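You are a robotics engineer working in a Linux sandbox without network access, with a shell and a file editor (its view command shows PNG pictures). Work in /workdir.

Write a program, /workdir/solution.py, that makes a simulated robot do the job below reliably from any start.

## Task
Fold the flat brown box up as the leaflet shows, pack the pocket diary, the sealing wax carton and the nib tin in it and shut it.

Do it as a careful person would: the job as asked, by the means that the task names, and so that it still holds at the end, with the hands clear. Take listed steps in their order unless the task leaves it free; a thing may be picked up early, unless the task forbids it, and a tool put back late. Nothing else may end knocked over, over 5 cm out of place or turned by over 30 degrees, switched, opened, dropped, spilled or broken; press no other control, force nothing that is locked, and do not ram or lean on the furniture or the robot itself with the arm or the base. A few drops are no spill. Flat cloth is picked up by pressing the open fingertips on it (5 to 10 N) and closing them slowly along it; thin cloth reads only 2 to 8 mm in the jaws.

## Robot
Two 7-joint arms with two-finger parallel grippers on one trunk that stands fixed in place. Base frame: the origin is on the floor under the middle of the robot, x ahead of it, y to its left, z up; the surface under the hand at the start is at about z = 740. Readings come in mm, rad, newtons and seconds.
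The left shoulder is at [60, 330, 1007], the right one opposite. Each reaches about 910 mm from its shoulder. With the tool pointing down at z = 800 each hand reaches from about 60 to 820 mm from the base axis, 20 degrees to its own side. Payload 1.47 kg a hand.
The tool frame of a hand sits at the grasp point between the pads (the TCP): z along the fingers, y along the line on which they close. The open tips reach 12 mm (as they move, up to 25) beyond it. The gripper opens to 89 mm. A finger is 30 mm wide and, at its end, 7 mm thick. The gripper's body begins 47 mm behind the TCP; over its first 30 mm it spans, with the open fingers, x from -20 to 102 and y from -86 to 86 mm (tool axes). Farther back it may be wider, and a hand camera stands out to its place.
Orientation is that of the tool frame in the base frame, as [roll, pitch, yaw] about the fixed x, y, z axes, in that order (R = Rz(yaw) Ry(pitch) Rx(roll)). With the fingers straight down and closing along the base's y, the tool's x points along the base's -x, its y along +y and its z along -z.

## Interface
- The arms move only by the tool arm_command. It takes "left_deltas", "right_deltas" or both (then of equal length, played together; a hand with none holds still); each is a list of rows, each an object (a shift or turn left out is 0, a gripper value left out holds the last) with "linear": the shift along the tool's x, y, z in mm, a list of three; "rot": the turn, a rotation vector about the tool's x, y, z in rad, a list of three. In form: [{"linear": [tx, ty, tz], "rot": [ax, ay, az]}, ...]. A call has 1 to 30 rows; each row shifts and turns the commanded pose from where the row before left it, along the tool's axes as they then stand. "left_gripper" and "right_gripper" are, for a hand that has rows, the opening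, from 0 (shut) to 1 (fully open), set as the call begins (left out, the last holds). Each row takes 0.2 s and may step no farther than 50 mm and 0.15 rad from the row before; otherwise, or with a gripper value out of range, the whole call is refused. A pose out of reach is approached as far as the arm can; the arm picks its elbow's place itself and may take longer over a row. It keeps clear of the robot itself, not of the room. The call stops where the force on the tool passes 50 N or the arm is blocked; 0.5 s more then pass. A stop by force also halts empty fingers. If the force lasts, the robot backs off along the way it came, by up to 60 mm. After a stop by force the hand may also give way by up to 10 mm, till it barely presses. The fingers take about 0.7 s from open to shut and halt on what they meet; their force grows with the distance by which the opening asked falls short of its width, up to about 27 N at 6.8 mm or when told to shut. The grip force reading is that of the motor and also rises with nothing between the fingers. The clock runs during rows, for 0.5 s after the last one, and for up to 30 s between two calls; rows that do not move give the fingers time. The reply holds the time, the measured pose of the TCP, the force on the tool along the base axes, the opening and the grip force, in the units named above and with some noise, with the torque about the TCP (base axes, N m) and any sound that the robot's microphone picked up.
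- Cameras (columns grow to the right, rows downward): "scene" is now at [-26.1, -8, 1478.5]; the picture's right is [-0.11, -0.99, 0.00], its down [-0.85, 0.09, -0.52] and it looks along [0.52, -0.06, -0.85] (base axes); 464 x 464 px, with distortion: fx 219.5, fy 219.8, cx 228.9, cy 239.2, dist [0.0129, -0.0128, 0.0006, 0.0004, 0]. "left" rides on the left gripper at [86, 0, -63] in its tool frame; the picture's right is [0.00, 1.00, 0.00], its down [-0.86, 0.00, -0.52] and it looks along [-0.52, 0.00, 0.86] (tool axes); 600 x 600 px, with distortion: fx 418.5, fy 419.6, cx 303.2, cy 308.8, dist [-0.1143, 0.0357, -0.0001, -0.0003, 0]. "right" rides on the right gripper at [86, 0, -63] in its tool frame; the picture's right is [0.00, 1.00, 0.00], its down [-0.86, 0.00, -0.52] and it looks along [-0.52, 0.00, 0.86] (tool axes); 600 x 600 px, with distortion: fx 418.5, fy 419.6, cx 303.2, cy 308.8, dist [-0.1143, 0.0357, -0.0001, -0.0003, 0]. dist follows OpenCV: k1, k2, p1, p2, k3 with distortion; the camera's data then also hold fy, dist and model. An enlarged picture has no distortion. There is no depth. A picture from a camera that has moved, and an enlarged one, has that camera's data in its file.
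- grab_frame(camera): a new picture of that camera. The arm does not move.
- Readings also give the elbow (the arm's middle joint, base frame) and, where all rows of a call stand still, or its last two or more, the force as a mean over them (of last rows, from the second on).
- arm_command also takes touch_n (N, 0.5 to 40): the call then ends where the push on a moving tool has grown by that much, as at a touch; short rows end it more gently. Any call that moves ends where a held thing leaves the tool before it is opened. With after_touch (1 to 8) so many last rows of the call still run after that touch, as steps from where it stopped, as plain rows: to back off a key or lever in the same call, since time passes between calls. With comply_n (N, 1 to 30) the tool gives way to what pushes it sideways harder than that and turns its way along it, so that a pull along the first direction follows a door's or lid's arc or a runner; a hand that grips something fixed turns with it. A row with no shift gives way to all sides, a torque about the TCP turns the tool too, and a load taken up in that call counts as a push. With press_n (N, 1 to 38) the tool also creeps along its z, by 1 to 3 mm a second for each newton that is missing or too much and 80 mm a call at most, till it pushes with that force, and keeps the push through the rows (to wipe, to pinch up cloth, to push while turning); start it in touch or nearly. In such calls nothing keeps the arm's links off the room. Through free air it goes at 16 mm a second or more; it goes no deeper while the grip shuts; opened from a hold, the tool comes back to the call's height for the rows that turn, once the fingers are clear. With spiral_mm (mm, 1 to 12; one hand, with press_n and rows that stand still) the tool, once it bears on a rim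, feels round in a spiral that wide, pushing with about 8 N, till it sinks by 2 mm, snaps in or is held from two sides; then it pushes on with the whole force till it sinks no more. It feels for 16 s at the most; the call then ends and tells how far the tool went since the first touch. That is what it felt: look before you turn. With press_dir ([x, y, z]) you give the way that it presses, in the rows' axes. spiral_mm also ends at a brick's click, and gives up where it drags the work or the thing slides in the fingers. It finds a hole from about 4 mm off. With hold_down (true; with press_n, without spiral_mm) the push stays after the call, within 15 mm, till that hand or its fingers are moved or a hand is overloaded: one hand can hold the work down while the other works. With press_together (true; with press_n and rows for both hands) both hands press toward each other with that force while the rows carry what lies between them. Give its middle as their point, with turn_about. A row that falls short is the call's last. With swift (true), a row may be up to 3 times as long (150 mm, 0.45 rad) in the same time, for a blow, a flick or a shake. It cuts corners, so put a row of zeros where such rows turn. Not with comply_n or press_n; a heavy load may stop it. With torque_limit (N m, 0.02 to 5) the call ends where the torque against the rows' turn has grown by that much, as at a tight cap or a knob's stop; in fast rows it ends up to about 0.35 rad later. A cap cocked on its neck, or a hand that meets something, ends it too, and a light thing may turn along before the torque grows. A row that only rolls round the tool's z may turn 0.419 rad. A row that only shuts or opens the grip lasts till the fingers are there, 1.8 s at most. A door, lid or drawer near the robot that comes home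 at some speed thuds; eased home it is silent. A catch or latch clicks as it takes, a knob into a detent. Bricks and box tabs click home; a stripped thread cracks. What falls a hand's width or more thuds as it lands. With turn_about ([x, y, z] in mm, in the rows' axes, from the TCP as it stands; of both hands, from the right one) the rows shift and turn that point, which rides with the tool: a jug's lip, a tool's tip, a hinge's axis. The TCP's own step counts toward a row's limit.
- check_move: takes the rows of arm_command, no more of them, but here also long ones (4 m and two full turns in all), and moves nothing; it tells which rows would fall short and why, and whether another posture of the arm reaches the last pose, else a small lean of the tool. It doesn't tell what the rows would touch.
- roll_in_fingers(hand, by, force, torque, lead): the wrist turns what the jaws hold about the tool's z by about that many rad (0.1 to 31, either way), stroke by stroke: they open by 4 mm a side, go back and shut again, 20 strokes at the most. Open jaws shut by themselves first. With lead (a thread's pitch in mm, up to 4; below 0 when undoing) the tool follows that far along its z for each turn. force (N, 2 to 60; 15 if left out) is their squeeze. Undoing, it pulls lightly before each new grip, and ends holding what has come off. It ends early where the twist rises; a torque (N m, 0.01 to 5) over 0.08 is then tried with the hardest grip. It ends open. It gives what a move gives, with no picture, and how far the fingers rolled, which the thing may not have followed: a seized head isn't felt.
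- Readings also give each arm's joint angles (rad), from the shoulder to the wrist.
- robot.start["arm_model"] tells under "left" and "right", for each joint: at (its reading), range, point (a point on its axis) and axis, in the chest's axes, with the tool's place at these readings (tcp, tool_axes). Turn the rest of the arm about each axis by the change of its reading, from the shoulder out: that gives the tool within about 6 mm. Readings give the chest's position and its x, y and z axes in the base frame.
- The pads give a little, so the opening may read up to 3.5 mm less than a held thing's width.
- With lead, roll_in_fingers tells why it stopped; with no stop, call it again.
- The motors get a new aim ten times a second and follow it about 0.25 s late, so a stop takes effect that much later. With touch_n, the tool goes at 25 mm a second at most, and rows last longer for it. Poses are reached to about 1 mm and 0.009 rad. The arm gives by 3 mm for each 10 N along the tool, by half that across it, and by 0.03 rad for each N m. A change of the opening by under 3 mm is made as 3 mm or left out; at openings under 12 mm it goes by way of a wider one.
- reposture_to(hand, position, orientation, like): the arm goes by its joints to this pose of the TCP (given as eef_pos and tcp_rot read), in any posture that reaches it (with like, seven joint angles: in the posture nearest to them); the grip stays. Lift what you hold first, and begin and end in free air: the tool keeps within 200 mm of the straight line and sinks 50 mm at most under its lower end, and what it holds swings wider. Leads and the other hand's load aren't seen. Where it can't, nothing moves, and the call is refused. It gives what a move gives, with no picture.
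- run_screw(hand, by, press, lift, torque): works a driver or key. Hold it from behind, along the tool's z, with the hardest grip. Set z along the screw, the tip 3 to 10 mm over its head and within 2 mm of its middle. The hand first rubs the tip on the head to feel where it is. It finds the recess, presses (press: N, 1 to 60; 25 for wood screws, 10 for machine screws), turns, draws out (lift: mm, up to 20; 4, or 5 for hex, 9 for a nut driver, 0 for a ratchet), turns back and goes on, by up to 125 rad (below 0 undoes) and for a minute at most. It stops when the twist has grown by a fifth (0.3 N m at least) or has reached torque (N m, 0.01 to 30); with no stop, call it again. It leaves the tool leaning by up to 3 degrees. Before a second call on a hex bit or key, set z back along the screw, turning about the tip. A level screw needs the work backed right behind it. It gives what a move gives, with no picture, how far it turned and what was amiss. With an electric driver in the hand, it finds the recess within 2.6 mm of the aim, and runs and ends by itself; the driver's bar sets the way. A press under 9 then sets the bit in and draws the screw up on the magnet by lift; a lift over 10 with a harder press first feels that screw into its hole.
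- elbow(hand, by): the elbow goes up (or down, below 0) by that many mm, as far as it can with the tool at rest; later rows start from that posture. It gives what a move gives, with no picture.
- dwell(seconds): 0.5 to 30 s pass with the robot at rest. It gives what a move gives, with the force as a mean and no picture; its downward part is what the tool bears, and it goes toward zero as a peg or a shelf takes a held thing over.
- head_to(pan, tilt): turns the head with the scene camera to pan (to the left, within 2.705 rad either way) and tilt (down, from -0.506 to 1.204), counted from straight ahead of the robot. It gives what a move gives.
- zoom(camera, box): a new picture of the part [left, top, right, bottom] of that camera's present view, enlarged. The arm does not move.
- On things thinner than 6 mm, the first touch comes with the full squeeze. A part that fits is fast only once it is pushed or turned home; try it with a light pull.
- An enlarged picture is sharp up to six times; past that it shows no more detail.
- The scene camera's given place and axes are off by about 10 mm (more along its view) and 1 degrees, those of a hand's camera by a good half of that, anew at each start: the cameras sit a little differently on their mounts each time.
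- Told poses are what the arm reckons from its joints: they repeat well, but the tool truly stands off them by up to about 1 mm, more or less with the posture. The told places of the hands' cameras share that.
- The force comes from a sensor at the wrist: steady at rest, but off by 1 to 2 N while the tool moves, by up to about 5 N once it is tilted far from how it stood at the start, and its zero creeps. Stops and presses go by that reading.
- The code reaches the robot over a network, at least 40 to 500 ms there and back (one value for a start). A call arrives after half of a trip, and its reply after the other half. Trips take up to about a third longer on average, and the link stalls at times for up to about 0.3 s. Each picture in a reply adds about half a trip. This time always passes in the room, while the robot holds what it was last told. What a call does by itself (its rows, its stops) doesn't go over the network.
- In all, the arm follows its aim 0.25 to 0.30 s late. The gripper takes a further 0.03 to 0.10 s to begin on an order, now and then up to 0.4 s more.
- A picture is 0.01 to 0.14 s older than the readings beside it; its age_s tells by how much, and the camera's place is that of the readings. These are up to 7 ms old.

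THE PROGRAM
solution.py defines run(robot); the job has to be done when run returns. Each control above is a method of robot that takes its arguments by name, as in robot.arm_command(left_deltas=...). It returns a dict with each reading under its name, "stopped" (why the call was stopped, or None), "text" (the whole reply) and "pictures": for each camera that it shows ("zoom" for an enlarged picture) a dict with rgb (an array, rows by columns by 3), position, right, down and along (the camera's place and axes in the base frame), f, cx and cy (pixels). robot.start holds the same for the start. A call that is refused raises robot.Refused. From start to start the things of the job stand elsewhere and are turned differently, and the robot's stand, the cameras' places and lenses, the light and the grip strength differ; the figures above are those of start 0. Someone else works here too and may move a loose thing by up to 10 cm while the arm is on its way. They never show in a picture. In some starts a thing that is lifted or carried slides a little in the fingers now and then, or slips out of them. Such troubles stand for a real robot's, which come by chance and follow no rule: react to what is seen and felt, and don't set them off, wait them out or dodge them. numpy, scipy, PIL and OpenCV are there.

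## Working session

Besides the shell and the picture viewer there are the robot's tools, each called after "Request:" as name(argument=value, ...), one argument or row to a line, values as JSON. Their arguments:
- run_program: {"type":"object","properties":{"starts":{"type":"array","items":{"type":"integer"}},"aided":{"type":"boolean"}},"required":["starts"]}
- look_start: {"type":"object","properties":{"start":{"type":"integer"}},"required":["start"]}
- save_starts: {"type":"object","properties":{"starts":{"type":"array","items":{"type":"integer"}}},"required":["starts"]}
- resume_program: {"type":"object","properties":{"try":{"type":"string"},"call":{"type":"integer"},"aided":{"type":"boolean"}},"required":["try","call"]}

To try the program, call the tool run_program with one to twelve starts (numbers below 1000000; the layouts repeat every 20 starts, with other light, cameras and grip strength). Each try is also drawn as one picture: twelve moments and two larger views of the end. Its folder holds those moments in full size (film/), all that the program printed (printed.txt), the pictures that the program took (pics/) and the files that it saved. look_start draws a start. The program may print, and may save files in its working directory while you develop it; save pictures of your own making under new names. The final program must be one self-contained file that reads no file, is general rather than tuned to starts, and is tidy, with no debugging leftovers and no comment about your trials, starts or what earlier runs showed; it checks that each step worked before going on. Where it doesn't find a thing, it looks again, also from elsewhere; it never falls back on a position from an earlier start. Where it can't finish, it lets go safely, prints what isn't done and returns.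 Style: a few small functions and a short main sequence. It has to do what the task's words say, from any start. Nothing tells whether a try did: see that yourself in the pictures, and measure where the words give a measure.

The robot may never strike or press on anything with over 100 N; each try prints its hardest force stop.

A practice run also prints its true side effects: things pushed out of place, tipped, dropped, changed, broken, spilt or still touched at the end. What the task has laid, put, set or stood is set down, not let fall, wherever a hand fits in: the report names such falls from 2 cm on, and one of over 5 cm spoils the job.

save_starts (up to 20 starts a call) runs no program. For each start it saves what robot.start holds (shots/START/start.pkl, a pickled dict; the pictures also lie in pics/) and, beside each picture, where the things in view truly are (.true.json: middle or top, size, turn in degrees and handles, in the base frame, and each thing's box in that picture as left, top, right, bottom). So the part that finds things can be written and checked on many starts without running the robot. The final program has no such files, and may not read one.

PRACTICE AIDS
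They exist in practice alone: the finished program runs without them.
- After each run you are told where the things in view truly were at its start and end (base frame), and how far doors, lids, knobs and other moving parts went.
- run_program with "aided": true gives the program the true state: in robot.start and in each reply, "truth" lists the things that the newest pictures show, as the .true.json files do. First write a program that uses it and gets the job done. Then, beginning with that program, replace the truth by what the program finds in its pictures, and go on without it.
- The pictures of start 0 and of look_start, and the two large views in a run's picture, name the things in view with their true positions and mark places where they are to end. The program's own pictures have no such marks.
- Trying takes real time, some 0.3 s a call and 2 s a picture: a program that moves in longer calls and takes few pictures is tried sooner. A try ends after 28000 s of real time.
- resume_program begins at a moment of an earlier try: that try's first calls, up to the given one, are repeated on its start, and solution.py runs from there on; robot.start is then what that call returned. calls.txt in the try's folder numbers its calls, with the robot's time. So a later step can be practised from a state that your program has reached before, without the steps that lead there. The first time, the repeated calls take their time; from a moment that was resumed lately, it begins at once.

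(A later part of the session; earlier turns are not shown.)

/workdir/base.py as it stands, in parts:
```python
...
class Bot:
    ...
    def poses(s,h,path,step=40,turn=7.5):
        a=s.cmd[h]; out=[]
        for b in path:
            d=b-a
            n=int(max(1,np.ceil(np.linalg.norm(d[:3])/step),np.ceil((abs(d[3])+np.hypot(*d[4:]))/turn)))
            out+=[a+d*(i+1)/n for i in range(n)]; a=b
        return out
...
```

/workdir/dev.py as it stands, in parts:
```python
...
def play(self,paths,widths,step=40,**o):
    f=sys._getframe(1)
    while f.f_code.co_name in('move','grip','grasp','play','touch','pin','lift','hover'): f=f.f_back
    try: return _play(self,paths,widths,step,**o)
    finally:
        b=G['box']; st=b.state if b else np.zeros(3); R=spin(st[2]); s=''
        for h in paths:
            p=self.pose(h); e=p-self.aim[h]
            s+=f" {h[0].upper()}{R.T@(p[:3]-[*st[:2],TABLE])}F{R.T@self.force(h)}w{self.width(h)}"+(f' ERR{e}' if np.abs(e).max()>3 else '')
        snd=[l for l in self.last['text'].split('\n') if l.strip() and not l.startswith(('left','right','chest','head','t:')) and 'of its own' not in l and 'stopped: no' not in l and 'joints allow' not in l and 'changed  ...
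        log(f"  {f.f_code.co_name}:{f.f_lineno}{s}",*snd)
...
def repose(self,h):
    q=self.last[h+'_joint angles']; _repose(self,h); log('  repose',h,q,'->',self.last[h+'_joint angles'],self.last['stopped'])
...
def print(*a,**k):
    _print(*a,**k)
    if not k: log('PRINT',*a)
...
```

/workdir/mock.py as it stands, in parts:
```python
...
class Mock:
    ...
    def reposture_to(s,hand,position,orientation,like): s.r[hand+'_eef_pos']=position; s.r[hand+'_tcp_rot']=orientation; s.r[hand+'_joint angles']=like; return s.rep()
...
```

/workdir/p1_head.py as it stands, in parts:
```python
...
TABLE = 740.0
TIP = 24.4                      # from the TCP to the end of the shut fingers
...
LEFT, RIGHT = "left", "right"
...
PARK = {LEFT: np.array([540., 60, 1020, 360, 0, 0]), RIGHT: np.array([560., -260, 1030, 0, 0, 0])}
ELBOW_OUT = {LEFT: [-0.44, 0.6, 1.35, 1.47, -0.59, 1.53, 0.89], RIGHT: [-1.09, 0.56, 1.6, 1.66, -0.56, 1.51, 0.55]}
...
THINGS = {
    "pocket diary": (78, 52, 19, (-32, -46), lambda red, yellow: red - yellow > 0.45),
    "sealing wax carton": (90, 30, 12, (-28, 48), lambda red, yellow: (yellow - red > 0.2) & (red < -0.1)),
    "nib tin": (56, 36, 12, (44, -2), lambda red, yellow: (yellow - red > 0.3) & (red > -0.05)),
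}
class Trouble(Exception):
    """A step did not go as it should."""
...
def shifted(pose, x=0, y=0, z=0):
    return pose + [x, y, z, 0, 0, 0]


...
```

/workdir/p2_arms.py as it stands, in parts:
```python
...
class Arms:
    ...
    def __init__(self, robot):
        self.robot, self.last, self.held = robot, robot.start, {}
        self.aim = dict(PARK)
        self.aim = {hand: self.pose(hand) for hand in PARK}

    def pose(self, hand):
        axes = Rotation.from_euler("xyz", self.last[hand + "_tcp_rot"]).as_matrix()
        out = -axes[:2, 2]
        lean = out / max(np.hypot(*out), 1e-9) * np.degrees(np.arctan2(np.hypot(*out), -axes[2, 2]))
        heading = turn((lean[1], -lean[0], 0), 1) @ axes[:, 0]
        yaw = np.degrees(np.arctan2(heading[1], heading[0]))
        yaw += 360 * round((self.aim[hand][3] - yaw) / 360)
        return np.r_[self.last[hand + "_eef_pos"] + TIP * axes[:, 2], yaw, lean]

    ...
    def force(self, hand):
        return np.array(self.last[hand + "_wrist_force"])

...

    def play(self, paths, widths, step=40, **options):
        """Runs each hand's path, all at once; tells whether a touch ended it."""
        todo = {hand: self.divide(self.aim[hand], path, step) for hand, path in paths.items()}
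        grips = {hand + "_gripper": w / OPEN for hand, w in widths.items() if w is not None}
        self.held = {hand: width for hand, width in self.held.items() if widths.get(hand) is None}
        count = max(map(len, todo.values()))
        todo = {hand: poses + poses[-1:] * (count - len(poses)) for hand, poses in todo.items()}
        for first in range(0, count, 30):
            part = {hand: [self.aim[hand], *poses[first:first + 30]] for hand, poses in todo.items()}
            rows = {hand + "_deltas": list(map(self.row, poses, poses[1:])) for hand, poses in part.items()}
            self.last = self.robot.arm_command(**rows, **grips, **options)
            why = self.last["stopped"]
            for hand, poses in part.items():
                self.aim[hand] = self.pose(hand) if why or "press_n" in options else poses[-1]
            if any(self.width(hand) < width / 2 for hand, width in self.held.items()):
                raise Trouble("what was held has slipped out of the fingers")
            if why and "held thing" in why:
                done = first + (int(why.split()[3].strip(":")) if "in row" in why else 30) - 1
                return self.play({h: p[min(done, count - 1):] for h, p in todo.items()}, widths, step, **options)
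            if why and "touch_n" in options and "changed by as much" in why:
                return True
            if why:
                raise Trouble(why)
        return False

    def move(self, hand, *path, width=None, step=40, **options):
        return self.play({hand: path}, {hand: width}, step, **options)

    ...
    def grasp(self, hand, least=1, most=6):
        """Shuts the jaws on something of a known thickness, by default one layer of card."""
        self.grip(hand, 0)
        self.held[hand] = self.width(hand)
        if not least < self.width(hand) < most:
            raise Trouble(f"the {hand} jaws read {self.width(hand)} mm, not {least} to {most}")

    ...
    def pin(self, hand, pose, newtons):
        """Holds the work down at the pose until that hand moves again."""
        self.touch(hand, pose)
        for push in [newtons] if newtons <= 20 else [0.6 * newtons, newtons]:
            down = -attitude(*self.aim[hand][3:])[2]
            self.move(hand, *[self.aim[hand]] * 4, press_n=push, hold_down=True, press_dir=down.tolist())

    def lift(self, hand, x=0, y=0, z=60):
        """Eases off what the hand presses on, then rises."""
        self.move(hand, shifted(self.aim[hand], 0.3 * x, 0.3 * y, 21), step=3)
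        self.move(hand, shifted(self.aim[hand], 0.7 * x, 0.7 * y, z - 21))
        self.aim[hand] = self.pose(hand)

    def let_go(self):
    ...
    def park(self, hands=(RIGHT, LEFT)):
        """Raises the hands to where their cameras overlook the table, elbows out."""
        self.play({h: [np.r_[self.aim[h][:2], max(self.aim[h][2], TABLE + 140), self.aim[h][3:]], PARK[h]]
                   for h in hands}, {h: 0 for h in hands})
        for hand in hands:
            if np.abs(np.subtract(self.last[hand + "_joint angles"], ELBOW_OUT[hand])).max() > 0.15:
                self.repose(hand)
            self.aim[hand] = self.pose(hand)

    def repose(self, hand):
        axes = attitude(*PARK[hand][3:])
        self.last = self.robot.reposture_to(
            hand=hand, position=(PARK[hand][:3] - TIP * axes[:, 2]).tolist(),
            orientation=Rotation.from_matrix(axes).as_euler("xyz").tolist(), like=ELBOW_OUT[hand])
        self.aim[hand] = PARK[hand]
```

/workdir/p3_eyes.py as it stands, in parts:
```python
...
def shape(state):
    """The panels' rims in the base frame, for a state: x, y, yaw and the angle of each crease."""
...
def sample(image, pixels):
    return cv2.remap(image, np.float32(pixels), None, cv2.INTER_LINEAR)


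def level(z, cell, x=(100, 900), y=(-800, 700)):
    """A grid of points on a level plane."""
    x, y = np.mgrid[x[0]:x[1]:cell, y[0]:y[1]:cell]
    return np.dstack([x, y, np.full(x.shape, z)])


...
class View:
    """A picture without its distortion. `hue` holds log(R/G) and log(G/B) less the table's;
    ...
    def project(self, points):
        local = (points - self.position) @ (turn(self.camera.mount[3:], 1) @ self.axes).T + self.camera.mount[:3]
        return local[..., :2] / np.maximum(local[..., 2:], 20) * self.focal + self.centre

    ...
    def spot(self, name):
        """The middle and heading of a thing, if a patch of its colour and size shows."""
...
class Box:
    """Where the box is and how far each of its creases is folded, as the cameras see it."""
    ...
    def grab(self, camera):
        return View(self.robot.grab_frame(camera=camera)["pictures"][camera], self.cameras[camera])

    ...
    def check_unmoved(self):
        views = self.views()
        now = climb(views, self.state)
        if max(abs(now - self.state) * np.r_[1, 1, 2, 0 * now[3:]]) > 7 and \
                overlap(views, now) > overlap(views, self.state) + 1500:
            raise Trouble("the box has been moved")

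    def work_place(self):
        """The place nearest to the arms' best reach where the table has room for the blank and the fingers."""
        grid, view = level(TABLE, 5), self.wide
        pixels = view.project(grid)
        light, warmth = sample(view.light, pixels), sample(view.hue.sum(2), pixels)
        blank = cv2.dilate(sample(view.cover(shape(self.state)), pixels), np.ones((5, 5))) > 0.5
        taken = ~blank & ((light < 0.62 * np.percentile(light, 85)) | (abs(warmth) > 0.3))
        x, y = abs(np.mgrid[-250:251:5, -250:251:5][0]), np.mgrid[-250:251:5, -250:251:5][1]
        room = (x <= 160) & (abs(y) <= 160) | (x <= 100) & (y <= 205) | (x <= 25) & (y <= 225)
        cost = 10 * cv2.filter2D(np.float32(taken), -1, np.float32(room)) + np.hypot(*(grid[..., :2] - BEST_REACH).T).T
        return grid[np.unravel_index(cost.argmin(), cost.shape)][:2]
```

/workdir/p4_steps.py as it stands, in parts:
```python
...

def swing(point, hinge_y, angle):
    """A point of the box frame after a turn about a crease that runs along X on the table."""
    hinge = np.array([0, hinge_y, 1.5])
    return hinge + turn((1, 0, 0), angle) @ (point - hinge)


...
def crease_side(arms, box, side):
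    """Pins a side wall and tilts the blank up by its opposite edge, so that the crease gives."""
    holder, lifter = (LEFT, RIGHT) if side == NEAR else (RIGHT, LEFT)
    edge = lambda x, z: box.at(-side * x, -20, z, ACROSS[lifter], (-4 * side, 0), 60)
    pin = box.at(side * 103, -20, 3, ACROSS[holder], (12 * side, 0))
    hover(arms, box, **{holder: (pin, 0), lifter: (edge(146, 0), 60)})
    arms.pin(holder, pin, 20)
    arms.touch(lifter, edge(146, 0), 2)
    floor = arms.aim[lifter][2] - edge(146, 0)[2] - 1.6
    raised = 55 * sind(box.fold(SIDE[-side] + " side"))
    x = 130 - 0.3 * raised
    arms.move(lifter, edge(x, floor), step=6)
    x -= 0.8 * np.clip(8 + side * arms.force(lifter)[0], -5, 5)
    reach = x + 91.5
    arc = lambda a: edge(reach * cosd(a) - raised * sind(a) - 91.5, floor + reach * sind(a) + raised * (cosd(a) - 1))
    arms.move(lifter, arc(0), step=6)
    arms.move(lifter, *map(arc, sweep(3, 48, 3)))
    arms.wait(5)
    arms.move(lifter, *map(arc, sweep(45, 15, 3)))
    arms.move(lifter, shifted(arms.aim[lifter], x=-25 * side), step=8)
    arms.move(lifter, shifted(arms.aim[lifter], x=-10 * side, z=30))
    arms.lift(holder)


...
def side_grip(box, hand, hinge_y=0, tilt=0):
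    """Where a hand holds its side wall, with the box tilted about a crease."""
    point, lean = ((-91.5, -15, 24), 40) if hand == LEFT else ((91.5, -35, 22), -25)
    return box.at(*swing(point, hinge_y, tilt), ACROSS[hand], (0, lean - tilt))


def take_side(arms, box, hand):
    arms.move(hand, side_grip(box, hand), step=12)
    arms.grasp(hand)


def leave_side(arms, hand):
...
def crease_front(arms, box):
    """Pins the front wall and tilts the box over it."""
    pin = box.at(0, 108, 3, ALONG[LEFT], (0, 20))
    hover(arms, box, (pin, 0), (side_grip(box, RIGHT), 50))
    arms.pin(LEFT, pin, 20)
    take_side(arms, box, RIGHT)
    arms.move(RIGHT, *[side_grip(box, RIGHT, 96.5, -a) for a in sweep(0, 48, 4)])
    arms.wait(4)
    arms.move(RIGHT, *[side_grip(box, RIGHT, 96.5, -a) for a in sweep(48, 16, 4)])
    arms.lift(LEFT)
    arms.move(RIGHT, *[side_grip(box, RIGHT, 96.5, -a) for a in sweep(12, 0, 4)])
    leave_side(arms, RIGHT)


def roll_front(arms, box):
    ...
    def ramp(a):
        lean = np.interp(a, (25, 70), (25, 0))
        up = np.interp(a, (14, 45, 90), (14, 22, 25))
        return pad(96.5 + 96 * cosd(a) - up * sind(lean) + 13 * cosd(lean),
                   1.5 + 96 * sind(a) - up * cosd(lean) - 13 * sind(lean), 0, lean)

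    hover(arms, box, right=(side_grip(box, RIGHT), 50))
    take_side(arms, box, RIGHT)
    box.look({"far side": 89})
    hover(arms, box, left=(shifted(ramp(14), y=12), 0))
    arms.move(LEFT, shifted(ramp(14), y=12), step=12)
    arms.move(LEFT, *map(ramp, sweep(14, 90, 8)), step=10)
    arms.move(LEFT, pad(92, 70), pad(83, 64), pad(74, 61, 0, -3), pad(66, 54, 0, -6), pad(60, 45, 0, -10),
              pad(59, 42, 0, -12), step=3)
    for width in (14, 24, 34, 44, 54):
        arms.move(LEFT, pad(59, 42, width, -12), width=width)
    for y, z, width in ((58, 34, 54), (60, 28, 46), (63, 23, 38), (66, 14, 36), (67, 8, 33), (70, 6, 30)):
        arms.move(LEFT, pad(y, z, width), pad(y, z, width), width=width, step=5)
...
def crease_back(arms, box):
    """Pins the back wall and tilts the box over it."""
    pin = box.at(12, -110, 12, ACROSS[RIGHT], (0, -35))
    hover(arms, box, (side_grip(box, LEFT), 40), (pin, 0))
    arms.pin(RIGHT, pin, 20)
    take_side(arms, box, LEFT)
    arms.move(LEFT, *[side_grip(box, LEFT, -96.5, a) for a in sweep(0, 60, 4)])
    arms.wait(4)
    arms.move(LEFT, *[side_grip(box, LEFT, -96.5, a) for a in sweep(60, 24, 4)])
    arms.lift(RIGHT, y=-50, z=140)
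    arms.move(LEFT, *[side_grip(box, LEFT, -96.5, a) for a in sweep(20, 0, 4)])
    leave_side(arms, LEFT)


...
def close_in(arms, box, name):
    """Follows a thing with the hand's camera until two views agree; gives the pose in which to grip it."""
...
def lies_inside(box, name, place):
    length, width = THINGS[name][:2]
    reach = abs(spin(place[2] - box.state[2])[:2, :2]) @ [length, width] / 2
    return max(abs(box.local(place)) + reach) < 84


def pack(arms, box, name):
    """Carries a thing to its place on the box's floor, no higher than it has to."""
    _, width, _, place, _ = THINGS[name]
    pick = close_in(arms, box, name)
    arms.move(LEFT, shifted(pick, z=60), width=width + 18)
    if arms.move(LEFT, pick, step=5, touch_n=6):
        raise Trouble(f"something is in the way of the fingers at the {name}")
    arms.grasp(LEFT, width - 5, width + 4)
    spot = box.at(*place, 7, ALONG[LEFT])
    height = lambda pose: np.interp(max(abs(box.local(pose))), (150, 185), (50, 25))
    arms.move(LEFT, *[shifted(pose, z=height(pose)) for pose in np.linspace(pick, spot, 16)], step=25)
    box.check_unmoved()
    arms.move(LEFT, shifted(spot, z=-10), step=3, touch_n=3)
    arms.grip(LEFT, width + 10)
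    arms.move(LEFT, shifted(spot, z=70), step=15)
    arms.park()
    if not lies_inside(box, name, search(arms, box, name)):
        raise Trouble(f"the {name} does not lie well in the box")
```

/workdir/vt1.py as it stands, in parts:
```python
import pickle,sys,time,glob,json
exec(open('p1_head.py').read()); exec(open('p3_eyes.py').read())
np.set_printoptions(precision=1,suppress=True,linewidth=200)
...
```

View /workdir/pics/leaf_r.png

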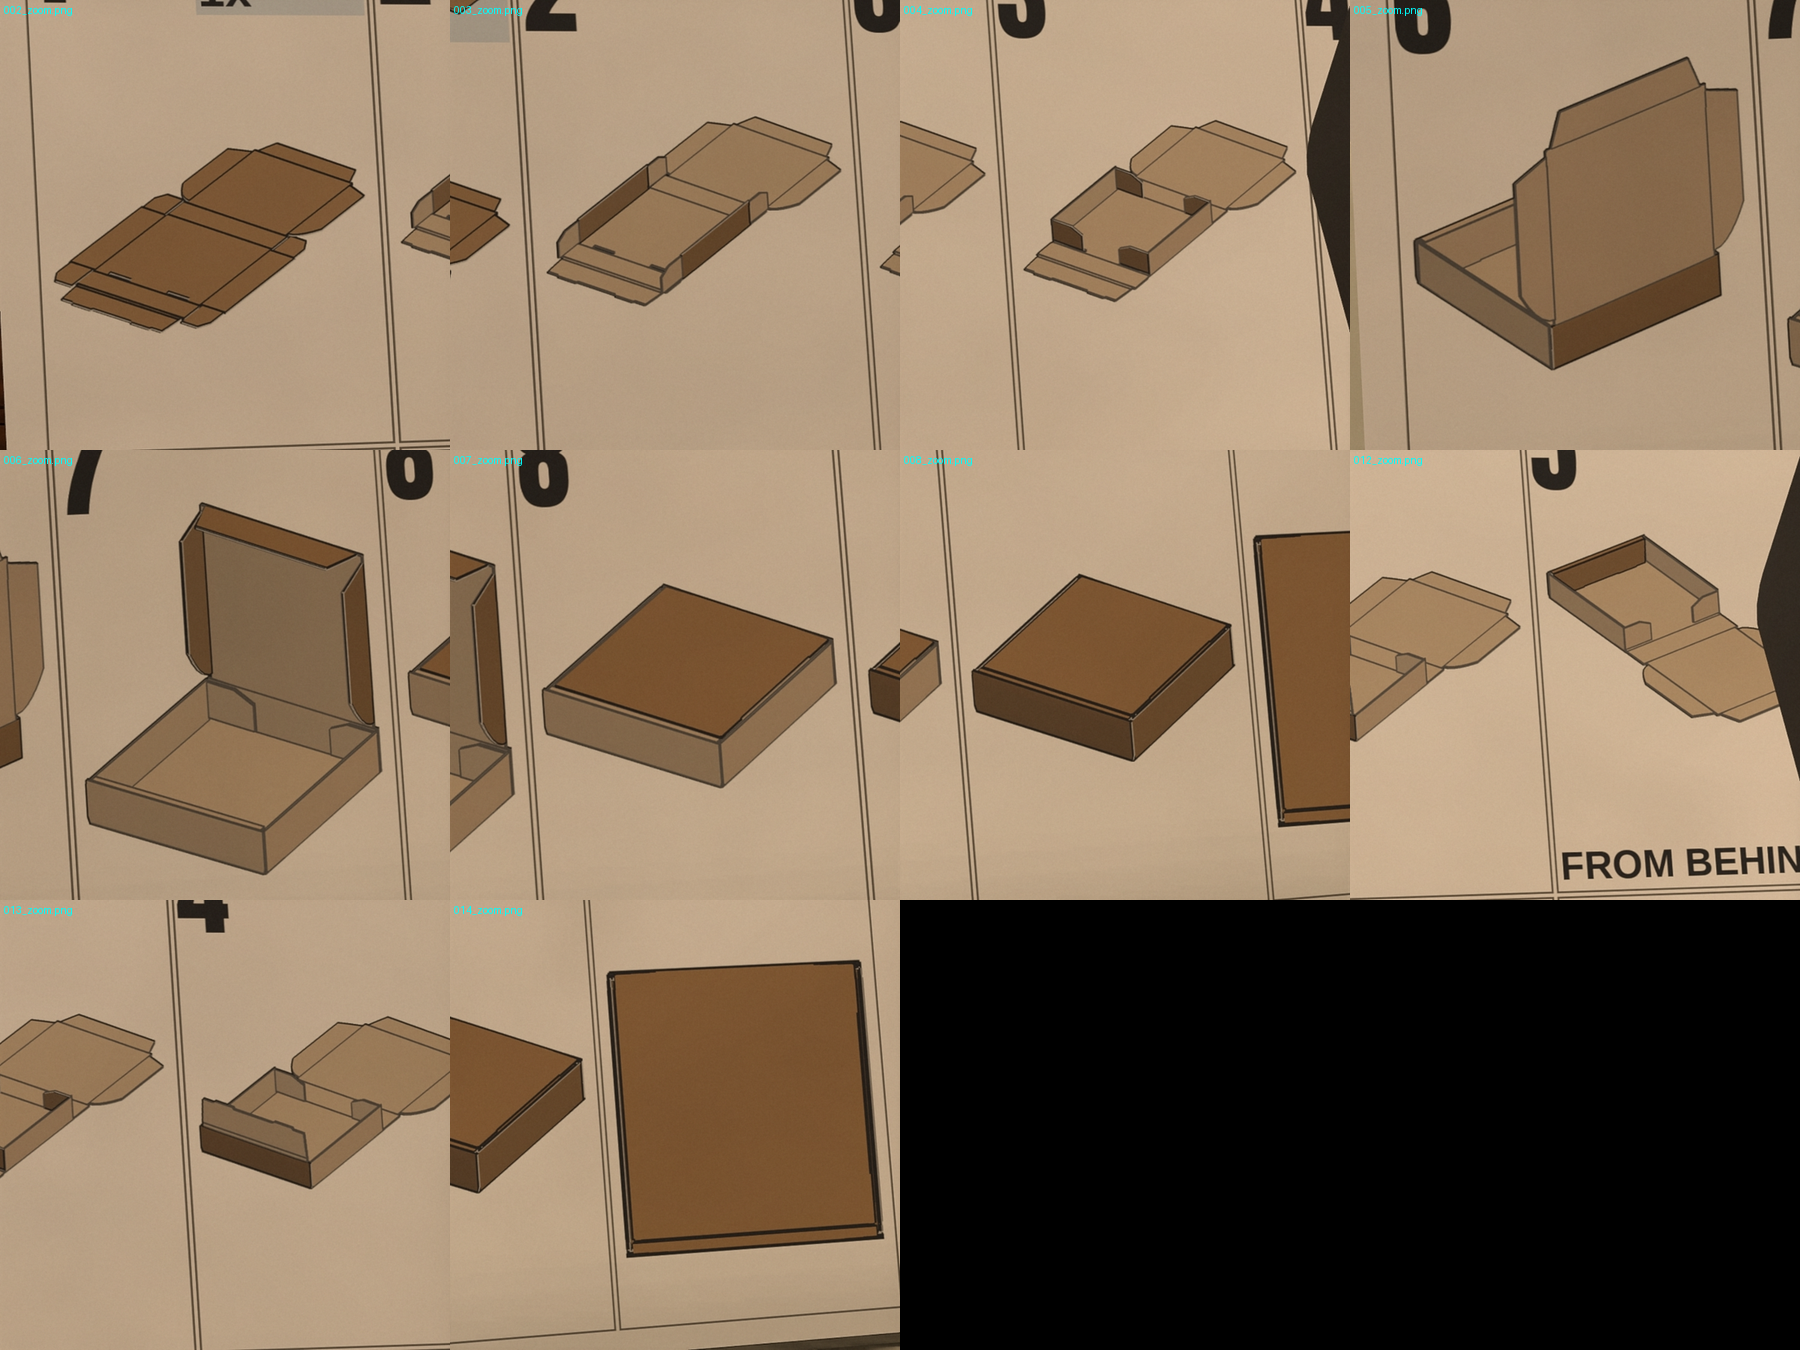

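```bash
cd /workdir && sed -n '/STEP 8/,/STEP 9/p' runs/041_start33/log.txt | cut -c1-150 | head -12; cat > vl.py <<'E'
from vt1 import *
def load(run,n):
    f=glob.glob(f'runs/{run}/pics/{n+2:03d}_*.json'); f=[x for x in f if 'true' not in x][0]; d=json.load(open(f)); d['rgb']=np.array(Image.open(f[:-4]+'png').convert('RGB')); return d
def states(run): return [json.loads(l) for l in open(f'runs/{run}/states.txt')]
def boxat(run,step):
    s=[x for x in states(run) if x['step']==step][0]; b=Box(None); b.state=np.array(s['state']); b.home=np.array(s['home'])
    for k,(m,t) in s['cams'].items(): b.cameras[k].mount=np.array(m); b.cameras[k].table=np.float32(t)
    return b
E
ls runs/041_start33/pics | grep png | head -12 | tr '\n' ' '; python3 - <<'E'
from vl import *
ims=[]
for run in ('041_start33','041_start27','041_start38'):
  for step in (0,1):
    b=boxat(run,step); b.state=boxat(run,0).state; pic=load(run,5); b.wide=View(pic,b.cameras['scene']); g=b.work_place(); print(g)
    grid=level(TABLE,2,(150,750),(-600,300)); im=sample(cv2.undistort(pic['rgb'],np.array([[pic['f'],0,pic['cx']],[0,pic['fy'],pic['cy']],[0,0,1]]),np.array(pic['dist'])),b.wide.project(grid)).copy()
    for rim in shape(np.r_[g,np.zeros(15)]): cv2.polylines(im,[np.int32((rim[:,0,1::-1]-[-600,150])*8)],True,(255,0,0),1,shift=4)
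    cv2.polylines(im,[np.int32((np.array([[208,-16],[208,16],[216,16],[216,-16]])+g[::-1]-[-600,150])*8)],True,(0,0,255),1,shift=4)
    ims.append(im[::-1,::-1])
Image.fromarray(np.hstack([np.vstack(ims[i:i+2]) for i in (0,2,4)])).save('pics/a.png')
E
```

```text
STEP 8 roll_front() c208
  roll_front:617 R[ 92.2 -34.5  92.4]F[-0.2 -0.3  0. ]w49.5
  check c212 t386 [ 402.7 -211.3   -0. ] err[ 0.7  0.7 -0. ]
  take_side:575 R[ 91.8 -34.6  22.3]F[-0.3 -0.2  0.2]w49.5
  take_side:576 R[ 91.5 -34.6  22.4]F[-0.5 -0.2  0.2]w2.8
LOOK c217 t390 [ 403.1 -210.9   -0.2] err[ 1.1  1.1 -0.2] Sf=90/89
  roll_front:620 L[  0.2 207.6  75.8]F[-0.2 -0.1 -0.3]w0.0
  check c221 t393 [ 403.1 -210.9   -0.2] err[ 1.1  0.1 -0.2]
  roll_front:621 L[  0.5 206.9  10.1]F[-1.6  1.7 10.2]w0.0 ERR[ 0.5 -0.6  3.6 -0.1 -0.3 -0.3]
  roll_front:622 L[  1.2 109.8  75.9]F[-0.6  2.7  4.6]w0.0 ERR[ 1.2  0.3  3.4  0.3 -0.2 -0.2]
  roll_front:623 L[ 1.1 58.2 44.9]F[-0.5  1.6  3.4]w0.0
  roll_front:626 L[ 0.7 64.5 46.1]F[ 0.6 -0.9  2.5]w14.0
000_left.png 000_right.png 000_scene.png 006_scene.png 007_zoom.png 008_right.png 009_left.png 011_zoom.png 012_right.png 013_left.png 024_zoom.png 025_right.png [ 390. -215.]Traceback (most recent call last):
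  File "<stdin>", line 6, in <module>
KeyError: 'fy'
```

View /workdir/pics/a.png

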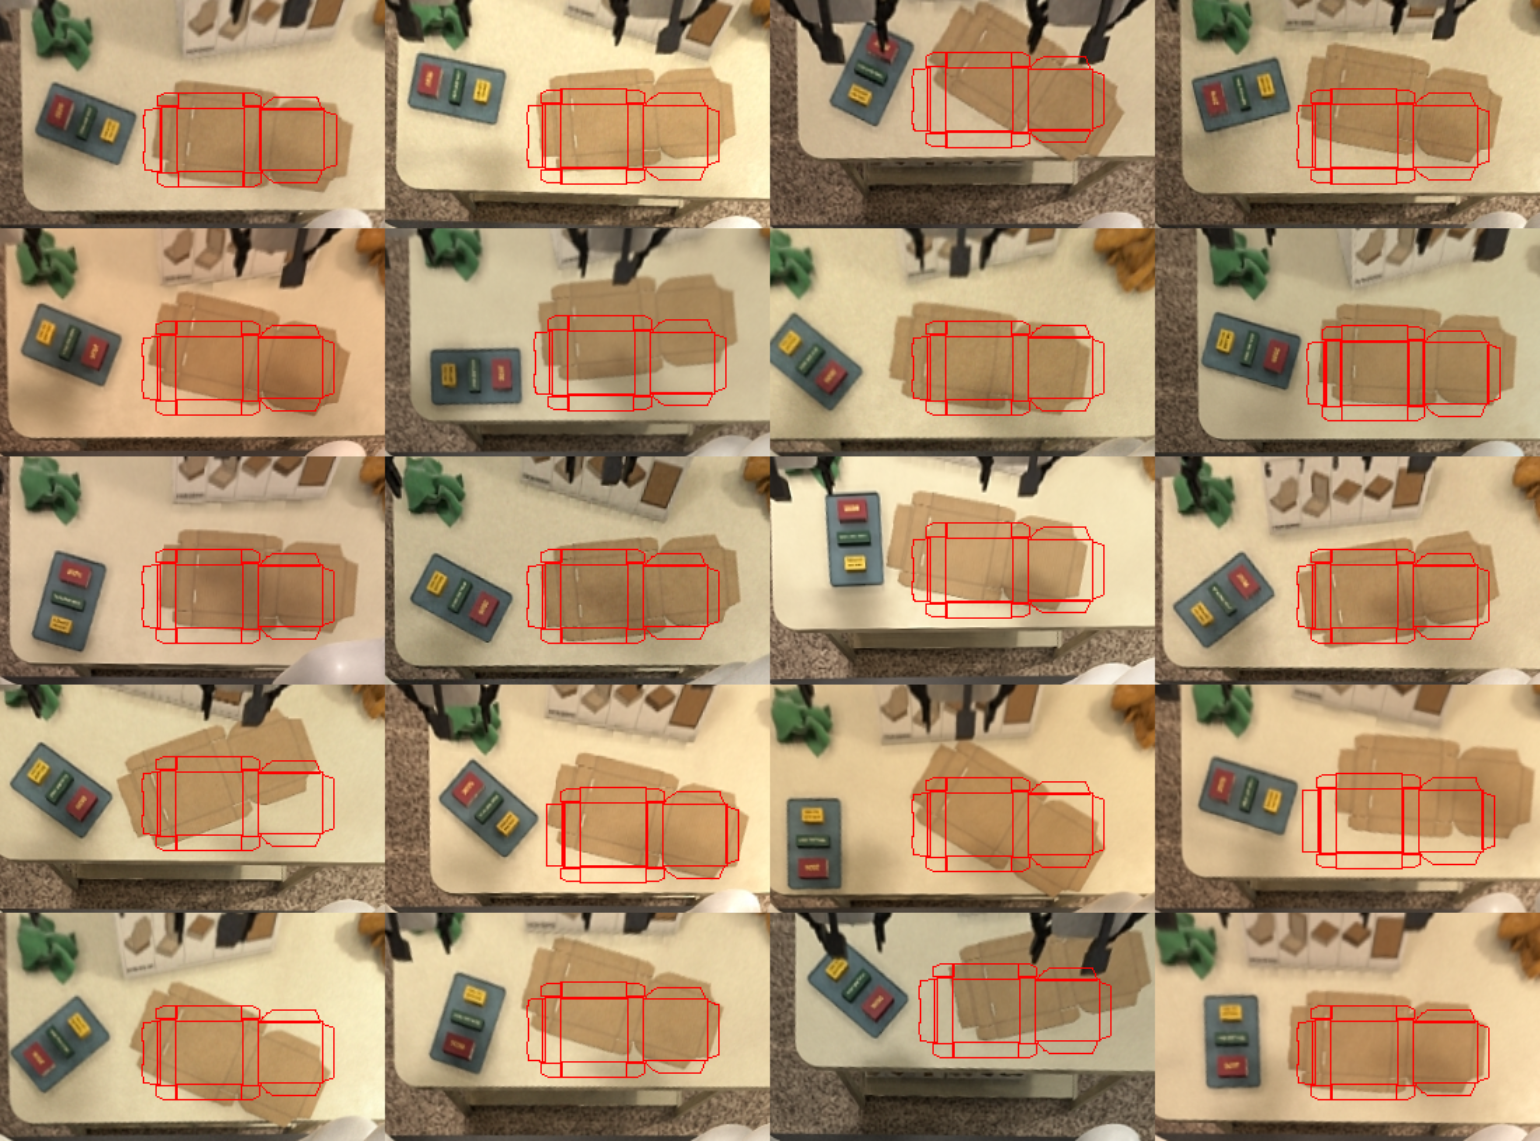

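```bash
cd /workdir && sed -i 's/{n+2:03d}/{n+1:03d}/' vl.py && cat > ed.py <<'E'
def sub(f,*pairs):
    s=open(f).read()
    for a,b,*n in pairs:
        assert s.count(a)==(n[0] if n else 1),(f,a,s.count(a)); s=s.replace(a,b)
    open(f,'w').write(s)
E
python3 - <<'E'
from ed import sub
sub('p1_head.py',('(78, 52, 19, (-32, -46)','(78, 52, 18, (-26, -48)'),('(90, 30, 12, (-28, 48)','(90, 30, 15, (-22, 50)'),('(56, 36, 12, (44, -2)','(56, 36, 14, (40, 3)'))
sub('p2_arms.py',
('''            for hand, poses in part.items():
                self.aim[hand] = self.pose(hand) if why or "press_n" in options else poses[-1]
''','''            for hand, poses in part.items():
                self.settle(hand, None if why or "press_n" in options else poses[-1])
'''),
('''    def play(self, paths''','''    def settle(self, hand, goal):
        """Notes where the next rows begin: at the goal, unless the hand was stopped or has fallen short of it."""
        self.aim[hand] = self.pose(hand)
        if goal is not None:
            off = abs(goal - self.aim[hand])
            if off[:3].max() > 40:
                raise Trouble(f"the {hand} arm does not get where it should")
            if off[3:].max() < 2.5 and (off[:3].max() < 7 or np.linalg.norm(self.force(hand)) > 2.5):
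                self.aim[hand] = goal

    def play(self, paths'''),
('''        self.move(hand, shifted(self.aim[hand], 0.7 * x, 0.7 * y, z - 21))
        self.aim[hand] = self.pose(hand)
''','''        self.move(hand, shifted(self.aim[hand], 0.7 * x, 0.7 * y, z - 21))
'''),
('''        self.last = self.robot.reposture_to(
            hand=hand, position=(PARK[hand][:3] - TIP * axes[:, 2]).tolist(),
            orientation=Rotation.from_matrix(axes).as_euler("xyz").tolist(), like=ELBOW_OUT[hand])
        self.aim[hand] = PARK[hand]
''','''        with suppress(self.robot.Refused):
            self.last = self.robot.reposture_to(
                hand=hand, position=(PARK[hand][:3] - TIP * axes[:, 2]).tolist(),
                orientation=Rotation.from_matrix(axes).as_euler("xyz").tolist(), like=ELBOW_OUT[hand])
            self.aim[hand] = PARK[hand]
'''))
sub('p3_eyes.py',('cost = 10 * cv2','cost = 30 * cv2'))
sub('p4_steps.py',
('''def swing(point''','''def hold_down(arms, box, hand, pose, newtons):
    arms.pin(hand, pose, newtons)
    box.check_unmoved()


def swing(point'''),
('arms.pin(holder, pin','hold_down(arms, box, holder, pin',3),
('arms.pin(LEFT, pin,','hold_down(arms, box, LEFT, pin,',2),
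('arms.pin(RIGHT, pin,','hold_down(arms, box, RIGHT, pin,'),
('''    arms.grasp(hand)
''','''    arms.grasp(hand)
    box.check_unmoved()
'''),
('((-91.5, -15, 24), 40)','((-91.5, 0, 24), 48)'),
('shifted(ramp(14), y=12)','shifted(ramp(14), y=6)',2),
('+ reach) < 84','+ reach) < 82'),
('''    pick = close_in(arms, box, name)
''','''    arms.move(RIGHT, shifted(PARK[RIGHT], y=-160))
    pick = close_in(arms, box, name)
'''),
('''    arms.grasp(LEFT, width - 5''','''    if (now := box.grab(LEFT).spot(name)) is not None and np.hypot(*(now[:2] - pick[:2])) > 15:
        raise Trouble(f"the {name} has been moved")
    arms.grasp(LEFT, width - 5'''),
('''    arms.park()
    if not lies''','''    arms.park([LEFT])
    if not lies'''))
E
./mk && python3 mock.py; grep -c . /tmp/mock/log.txt
```

```text
The box is folded, packed and shut.
289 calls 680.3999999999996
363
```

```bash
cd /workdir && python3 - <<'E'
from ed import sub
s=open('p2_arms.py').read()
a=s.index('    def settle('); b=s.index('    def play(')
s=s[:a]+'''    def settle(self, hand, poses, stopped):
        """Notes where the next rows begin: at the last pose, unless the hand was stopped or has fallen short of it."""
        pose = self.pose(hand, poses[len(poses) // 2][3])
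        off = abs(poses[-1] - pose)
        arrived = off[3:].max() < 2.5 and off[:3].max() < (25 if np.linalg.norm(self.force(hand)) > 2.5 else 7)
        self.aim[hand] = poses[-1] if arrived and not stopped else pose
        return off[:3].max()

'''+s[b:]
open('p2_arms.py','w').write(s)
sub('p2_arms.py',
('''            for hand, poses in part.items():
                self.settle(hand, None if why or "press_n" in options else poses[-1])
''','''            short = max(self.settle(hand, poses, why or "press_n" in options) for hand, poses in part.items())
'''),
('''            if why:
                raise Trouble(why)
''','''            if why or short > 40:
                raise Trouble(why or "an arm does not get where it should")
'''),
('''        self.aim = dict(PARK)
        self.aim = {hand: self.pose(hand) for hand in PARK}

    def pose(self, hand):
''','''        self.aim = {hand: self.pose(hand, PARK[hand][3]) for hand in PARK}

    def pose(self, hand, near_yaw):
'''),
('round((self.aim[hand][3] - yaw)','round((near_yaw - yaw)'),
('''                self.repose(hand)
            self.aim[hand] = self.pose(hand)
''','''                self.repose(hand)
            self.aim[hand] = self.pose(hand, PARK[hand][3])
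'''))
sub('dev.py',('p=self.pose(h);','p=self.pose(h,self.aim[h][3]);'))
E
./mk && python3 mock.py; sed -n '/def settle/,/def move/p' p2_arms.py
```

```text
The box is folded, packed and shut.
289 calls 680.3999999999996
    def settle(self, hand, poses, stopped):
        """Notes where the next rows begin: at the last pose, unless the hand was stopped or has fallen short of it."""
        pose = self.pose(hand, poses[len(poses) // 2][3])
        off = abs(poses[-1] - pose)
        arrived = off[3:].max() < 2.5 and off[:3].max() < (25 if np.linalg.norm(self.force(hand)) > 2.5 else 7)
        self.aim[hand] = poses[-1] if arrived and not stopped else pose
        return off[:3].max()

    def play(self, paths, widths, step=40, **options):
        """Runs each hand's path, all at once; tells whether a touch ended it."""
        todo = {hand: self.divide(self.aim[hand], path, step) for hand, path in paths.items()}
        grips = {hand + "_gripper": w / OPEN for hand, w in widths.items() if w is not None}
        self.held = {hand: width for hand, width in self.held.items() if widths.get(hand) is None}
        count = max(map(len, todo.values()))
        todo = {hand: poses + poses[-1:] * (count - len(poses)) for hand, poses in todo.items()}
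        for first in range(0, count, 30):
            part = {hand: [self.aim[hand], *poses[first:first + 30]] for hand, poses in todo.items()}
            rows = {hand + "_deltas": list(map(self.row, poses, poses[1:])) for hand, poses in part.items()}
            self.last = self.robot.arm_command(**rows, **grips, **options)
            why = self.last["stopped"]
            short = max(self.settle(hand, poses, why or "press_n" in options) for hand, poses in part.items())
            if any(self.width(hand) < width / 2 for hand, width in self.held.items()):
                raise Trouble("what was held has slipped out of the fingers")
            if why and "held thing" in why:
                done = first + (int(why.split()[3].strip(":")) if "in row" in why else 30) - 1
                return self.play({h: p[min(done, count - 1):] for h, p in todo.items()}, widths, step, **options)
            if why and "touch_n" in options and "changed by as much" in why:
                return True
            if why or short > 40:
                raise Trouble(why or "an arm does not get where it should")
        return False

    def move(self, hand, *path, width=None, step=40, **options):
```

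Request:
run_program(
  starts=[6,38,22,24,28,29,31,32,35,36],
  aided=true,
)

```text
start 6: the program ran to its end; ended at 850 s after 496 calls; force stops 0; side effects: none; picture: runs/042_start6/film.png
truly, at the start (base frame, mm): flat brown box middle [427.0, -91.0, 741.0], turned 172.0 degrees; pocket diary middle [363.0, 265.0, 752.0], turned 140.0 degrees; flat brown box inside top [426.0, -93.0, 743.0], turned 172.0 degrees; sealing wax carton middle [411.0, 323.0, 752.0], turned 140.0 degrees; nib tin middle [455.0, 376.0, 752.0], turned 140.0 degrees; flat brown box front wall middle [443.0, 26.0, 741.0], turned to -0.0 degrees (shut 90.0, open 0.0); flat brown box right side middle [315.0, -75.0, 741.0], turned to 0.0 degrees (shut 90.0, open 0.0); order tray middle [409.0, 320.0, 745.0], turned 140.0 degrees; flat brown box right front ear middle [332.0, 44.0, 741.0], turned to -0.0 degrees (shut 90.0, open 0.0); flat brown box wall top middle [447.0, 50.0, 741.0], turned to 0.0 degrees (shut 90.0, open 0.0); flat brown box inner wall middle [451.0, 75.0, 741.0], turned to 0.0 degrees (shut 90.0, open 0.0); flat brown box left side middle [539.0, -107.0, 741.0], turned to 0.0 degrees (shut 90.0, open 0.0); flat brown box left front ear middle [556.0, 12.0, 741.0], turned to -0.0 degrees (shut 90.0, open 0.0); flat brown box back wall middle [410.0, -208.0, 741.0], turned to -0.0 degrees (shut 90.0, open 0.0); flat brown box right back ear middle [298.0, -191.0, 741.0], turned to 0.0 degrees (shut 90.0, open 0.0); flat brown box left back ear middle [521.0, -224.0, 741.0], turned to 0.0 degrees (shut 90.0, open 0.0)
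truly, at the end (base frame, mm): flat brown box middle [403.0, -153.0, 741.0], turned -177.0 degrees; flat brown box inside top [403.0, -155.0, 743.0], turned -177.0 degrees; flat brown box left back ear middle [474.0, -244.0, 763.0], turned to 89.3 degrees (shut 90.0, open 0.0); flat brown box left lid wing middle [489.0, -154.0, 767.0], turned to 93.0 degrees (shut 90.0, open 0.0); flat brown box left front ear middle [463.0, -57.0, 763.0], turned to 89.5 degrees (shut 90.0, open 0.0); flat brown box left side middle [494.0, -149.0, 763.0], turned to 89.3 degrees (shut 90.0, open 0.0); flat brown box wall top middle [399.0, -60.0, 785.0], turned to 90.5 degrees (shut 90.0, open 0.0); flat brown box lid middle [403.0, -160.0, 784.0], turned to 93.2 degrees (shut 90.0, open 0.0); flat brown box back wall middle [407.0, -251.0, 763.0], turned to 87.1 degrees (shut 90.0, open 0.0); leaflet middle [761.0, -129.0, 873.0], turned -78.0 degrees; flat brown box front wall middle [398.0, -57.0, 763.0], turned to 89.3 degrees (shut 90.0, open 0.0); flat brown box lid flap middle [399.0, -68.0, 766.0], turned to 86.3 degrees (shut 90.0, open 0.0); flat brown box inner wall middle [399.0, -64.0, 763.0], turned to 88.5 degrees (shut 90.0, open 0.0); flat brown box right lid wing middle [317.0, -161.0, 767.0], turned to 92.3 degrees (shut 90.0, open 0.0); flat brown box right side middle [311.0, -157.0, 763.0], turned to 89.9 degrees (shut 90.0, open 0.0); order tray middle [409.0, 320.0, 745.0], turned 140.0 degrees
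truly, parts that move: flat brown box front wall turns from 90 (shut) to 0 (open) degrees: -0 at the start, -0 to 90.7 on the way, 89.3 at the end; flat brown box right side turns from 90 (shut) to 0 (open) degrees: 0 at the start, 0 to 138.8 on the way, 89.9 at the end; flat brown box right front ear turns from 90 (shut) to 0 (open) degrees: -0 at the start, -9.3 to 147.9 on the way, 89.5 at the end; flat brown box wall top turns from 90 (shut) to 0 (open) degrees: 0 at the start, -0.1 to 97.8 on the way, 90.5 at the end; flat brown box inner wall turns from 90 (shut) to 0 (open) degrees: 0 at the start, 0 to 108.8 on the way, 88.5 at the end; flat brown box left side turns from 90 (shut) to 0 (open) degrees: 0 at the start, 0 to 142.4 on the way, 89.3 at the end; flat brown box left front ear turns from 90 (shut) to 0 (open) degrees: -0 at the start, -18.2 to 140.3 on the way, 89.5 at the end; flat brown box back wall turns from 90 (shut) to 0 (open) degrees: -0 at the start, -2.4 to 90.6 on the way, 87.1 at the end
The box is folded, packed and shut.

start 38: the program ran to its end; ended at 837 s after 511 calls; force stops 0; side effects: none; picture: runs/042_start38/film.png
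truly, at the start (base frame, mm): flat brown box middle [585.0, -264.0, 741.0], turned -167.0 degrees; pocket diary middle [515.0, 133.0, 752.0], turned 140.0 degrees; flat brown box inside top [585.0, -266.0, 743.0], turned -167.0 degrees; sealing wax carton middle [563.0, 190.0, 752.0], turned 140.0 degrees; nib tin middle [608.0, 243.0, 752.0], turned 140.0 degrees; flat brown box right side middle [474.0, -289.0, 741.0], turned to 0.0 degrees (shut 90.0, open 0.0); flat brown box right front ear middle [448.0, -172.0, 741.0], turned to -0.0 degrees (shut 90.0, open 0.0); order tray middle [561.0, 188.0, 745.0], turned 140.0 degrees; flat brown box right back ear middle [501.0, -404.0, 741.0], turned to 0.0 degrees (shut 90.0, open 0.0); flat brown box front wall middle [558.0, -149.0, 741.0], turned to -0.0 degrees (shut 90.0, open 0.0); flat brown box wall top middle [553.0, -125.0, 741.0], turned to 0.0 degrees (shut 90.0, open 0.0); flat brown box inner wall middle [548.0, -101.0, 741.0], turned to 0.0 degrees (shut 90.0, open 0.0); flat brown box back wall middle [611.0, -380.0, 741.0], turned to -0.0 degrees (shut 90.0, open 0.0); flat brown box right lid wing middle [535.0, -516.0, 741.0], turned to 0.0 degrees (shut 90.0, open 0.0); flat brown box left side middle [695.0, -239.0, 741.0], turned to 0.0 degrees (shut 90.0, open 0.0); flat brown box left front ear middle [668.0, -122.0, 741.0], turned to -0.0 degrees (shut 90.0, open 0.0)
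truly, at the end (base frame, mm): flat brown box middle [509.0, -166.0, 741.0], turned -179.0 degrees; flat brown box inside top [509.0, -167.0, 743.0], turned -179.0 degrees; flat brown box lid middle [510.0, -173.0, 784.0], turned to 93.2 degrees (shut 90.0, open 0.0); flat brown box wall top middle [508.0, -72.0, 785.0], turned to 89.5 degrees (shut 90.0, open 0.0); flat brown box back wall middle [511.0, -263.0, 763.0], turned to 87.1 degrees (shut 90.0, open 0.0); flat brown box left lid wing middle [596.0, -168.0, 767.0], turned to 92.5 degrees (shut 90.0, open 0.0); flat brown box left side middle [601.0, -164.0, 763.0], turned to 89.1 degrees (shut 90.0, open 0.0); flat brown box front wall middle [508.0, -69.0, 763.0], turned to 89.3 degrees (shut 90.0, open 0.0); flat brown box left front ear middle [572.0, -71.0, 763.0], turned to 89.5 degrees (shut 90.0, open 0.0); flat brown box lid flap middle [508.0, -80.0, 766.0], turned to 86.3 degrees (shut 90.0, open 0.0); flat brown box inner wall middle [508.0, -76.0, 763.0], turned to 89.5 degrees (shut 90.0, open 0.0); order tray middle [561.0, 188.0, 745.0], turned 140.0 degrees; flat brown box right lid wing middle [424.0, -172.0, 767.0], turned to 94.1 degrees (shut 90.0, open 0.0); flat brown box right side middle [418.0, -167.0, 763.0], turned to 89.4 degrees (shut 90.0, open 0.0); leaflet middle [895.0, -277.0, 873.0], turned -80.0 degrees; green cloth middle [823.0, 250.0, 761.0], its own corners [[858.0, 165.0, 763.0], [731.0, 206.0, 743.0], [791.0, 226.0, 783.0], [916.0, 237.0, 741.0]], 30% lying open
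truly, parts that move: flat brown box right side turns from 90 (shut) to 0 (open) degrees: 0 at the start, 0 to 137.4 on the way, 89.4 at the end; flat brown box right front ear turns from 90 (shut) to 0 (open) degrees: -0 at the start, -6.3 to 147.3 on the way, 89.5 at the end; flat brown box right back ear turns from 90 (shut) to 0 (open) degrees: 0 at the start, -6.2 to 143.6 on the way, 89.3 at the end; flat brown box front wall turns from 90 (shut) to 0 (open) degrees: -0 at the start, -0 to 91.3 on the way, 89.3 at the end; flat brown box wall top turns from 90 (shut) to 0 (open) degrees: 0 at the start, -0.1 to 97.7 on the way, 89.5 at the end; flat brown box inner wall turns from 90 (shut) to 0 (open) degrees: 0 at the start, 0 to 108.6 on the way, 89.5 at the end; flat brown box back wall turns from 90 (shut) to 0 (open) degrees: -0 at the start, -2.3 to 90.6 on the way, 87.1 at the end; flat brown box right lid wing turns from 90 (shut) to 0 (open) degrees: 0 at the start, -0.1 to 168.1 on the way, 94.1 at the end
The box is folded, packed and shut.

start 22: the program ran to its end; ended at 831 s after 506 calls; force stops 0; side effects: none; picture: runs/042_start22/film.png
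truly, at the start (base frame, mm): flat brown box middle [596.0, -212.0, 741.0], turned 148.0 degrees; pocket diary middle [644.0, 119.0, 752.0], turned -116.0 degrees; flat brown box inside top [595.0, -213.0, 743.0], turned 148.0 degrees; sealing wax carton middle [576.0, 152.0, 752.0], turned -116.0 degrees; nib tin middle [514.0, 182.0, 752.0], turned -116.0 degrees; flat brown box right back ear middle [438.0, -253.0, 741.0], turned to 0.0 degrees (shut 90.0, open 0.0); flat brown box right side middle [500.0, -153.0, 741.0], turned to 0.0 degrees (shut 90.0, open 0.0); flat brown box back wall middle [534.0, -313.0, 741.0], turned to -0.0 degrees (shut 90.0, open 0.0); flat brown box right lid wing middle [385.0, -357.0, 741.0], turned to 0.0 degrees (shut 90.0, open 0.0); flat brown box lid middle [475.0, -409.0, 741.0], turned to 0.0 degrees (shut 90.0, open 0.0); flat brown box right front ear middle [563.0, -50.0, 741.0], turned to -0.0 degrees (shut 90.0, open 0.0); flat brown box left back ear middle [631.0, -371.0, 741.0], turned to 0.0 degrees (shut 90.0, open 0.0); order tray middle [579.0, 151.0, 745.0], turned -116.0 degrees; flat brown box front wall middle [658.0, -111.0, 741.0], turned to -0.0 degrees (shut 90.0, open 0.0); flat brown box left side middle [693.0, -271.0, 741.0], turned to 0.0 degrees (shut 90.0, open 0.0); flat brown box left lid wing middle [562.0, -466.0, 741.0], turned to 0.0 degrees (shut 90.0, open 0.0)
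truly, at the end (base frame, mm): flat brown box middle [509.0, -153.0, 741.0], turned -177.0 degrees; flat brown box inside top [509.0, -155.0, 743.0], turned -177.0 degrees; flat brown box wall top middle [505.0, -60.0, 785.0], turned to 76.2 degrees (shut 90.0, open 0.0); flat brown box left back ear middle [580.0, -243.0, 763.0], turned to 89.5 degrees (shut 90.0, open 0.0); flat brown box lid middle [509.0, -158.0, 784.0], turned to 90.4 degrees (shut 90.0, open 0.0); flat brown box back wall middle [513.0, -250.0, 763.0], turned to 89.8 degrees (shut 90.0, open 0.0); flat brown box left front ear middle [569.0, -57.0, 763.0], turned to 89.5 degrees (shut 90.0, open 0.0); flat brown box front wall middle [504.0, -56.0, 763.0], turned to 89.5 degrees (shut 90.0, open 0.0); flat brown box lid flap middle [505.0, -67.0, 767.0], turned to 89.8 degrees (shut 90.0, open 0.0); flat brown box inner wall middle [505.0, -63.0, 765.0], turned to 102.6 degrees (shut 90.0, open 0.0); flat brown box left lid wing middle [596.0, -151.0, 767.0], turned to 89.5 degrees (shut 90.0, open 0.0); flat brown box left side middle [601.0, -149.0, 763.0], turned to 89.0 degrees (shut 90.0, open 0.0); order tray middle [579.0, 151.0, 745.0], turned -116.0 degrees; flat brown box right lid wing middle [423.0, -159.0, 768.0], turned to 94.8 degrees (shut 90.0, open 0.0); flat brown box right side middle [417.0, -157.0, 763.0], turned to 89.0 degrees (shut 90.0, open 0.0); leaflet middle [885.0, -155.0, 873.0], turned -88.0 degrees
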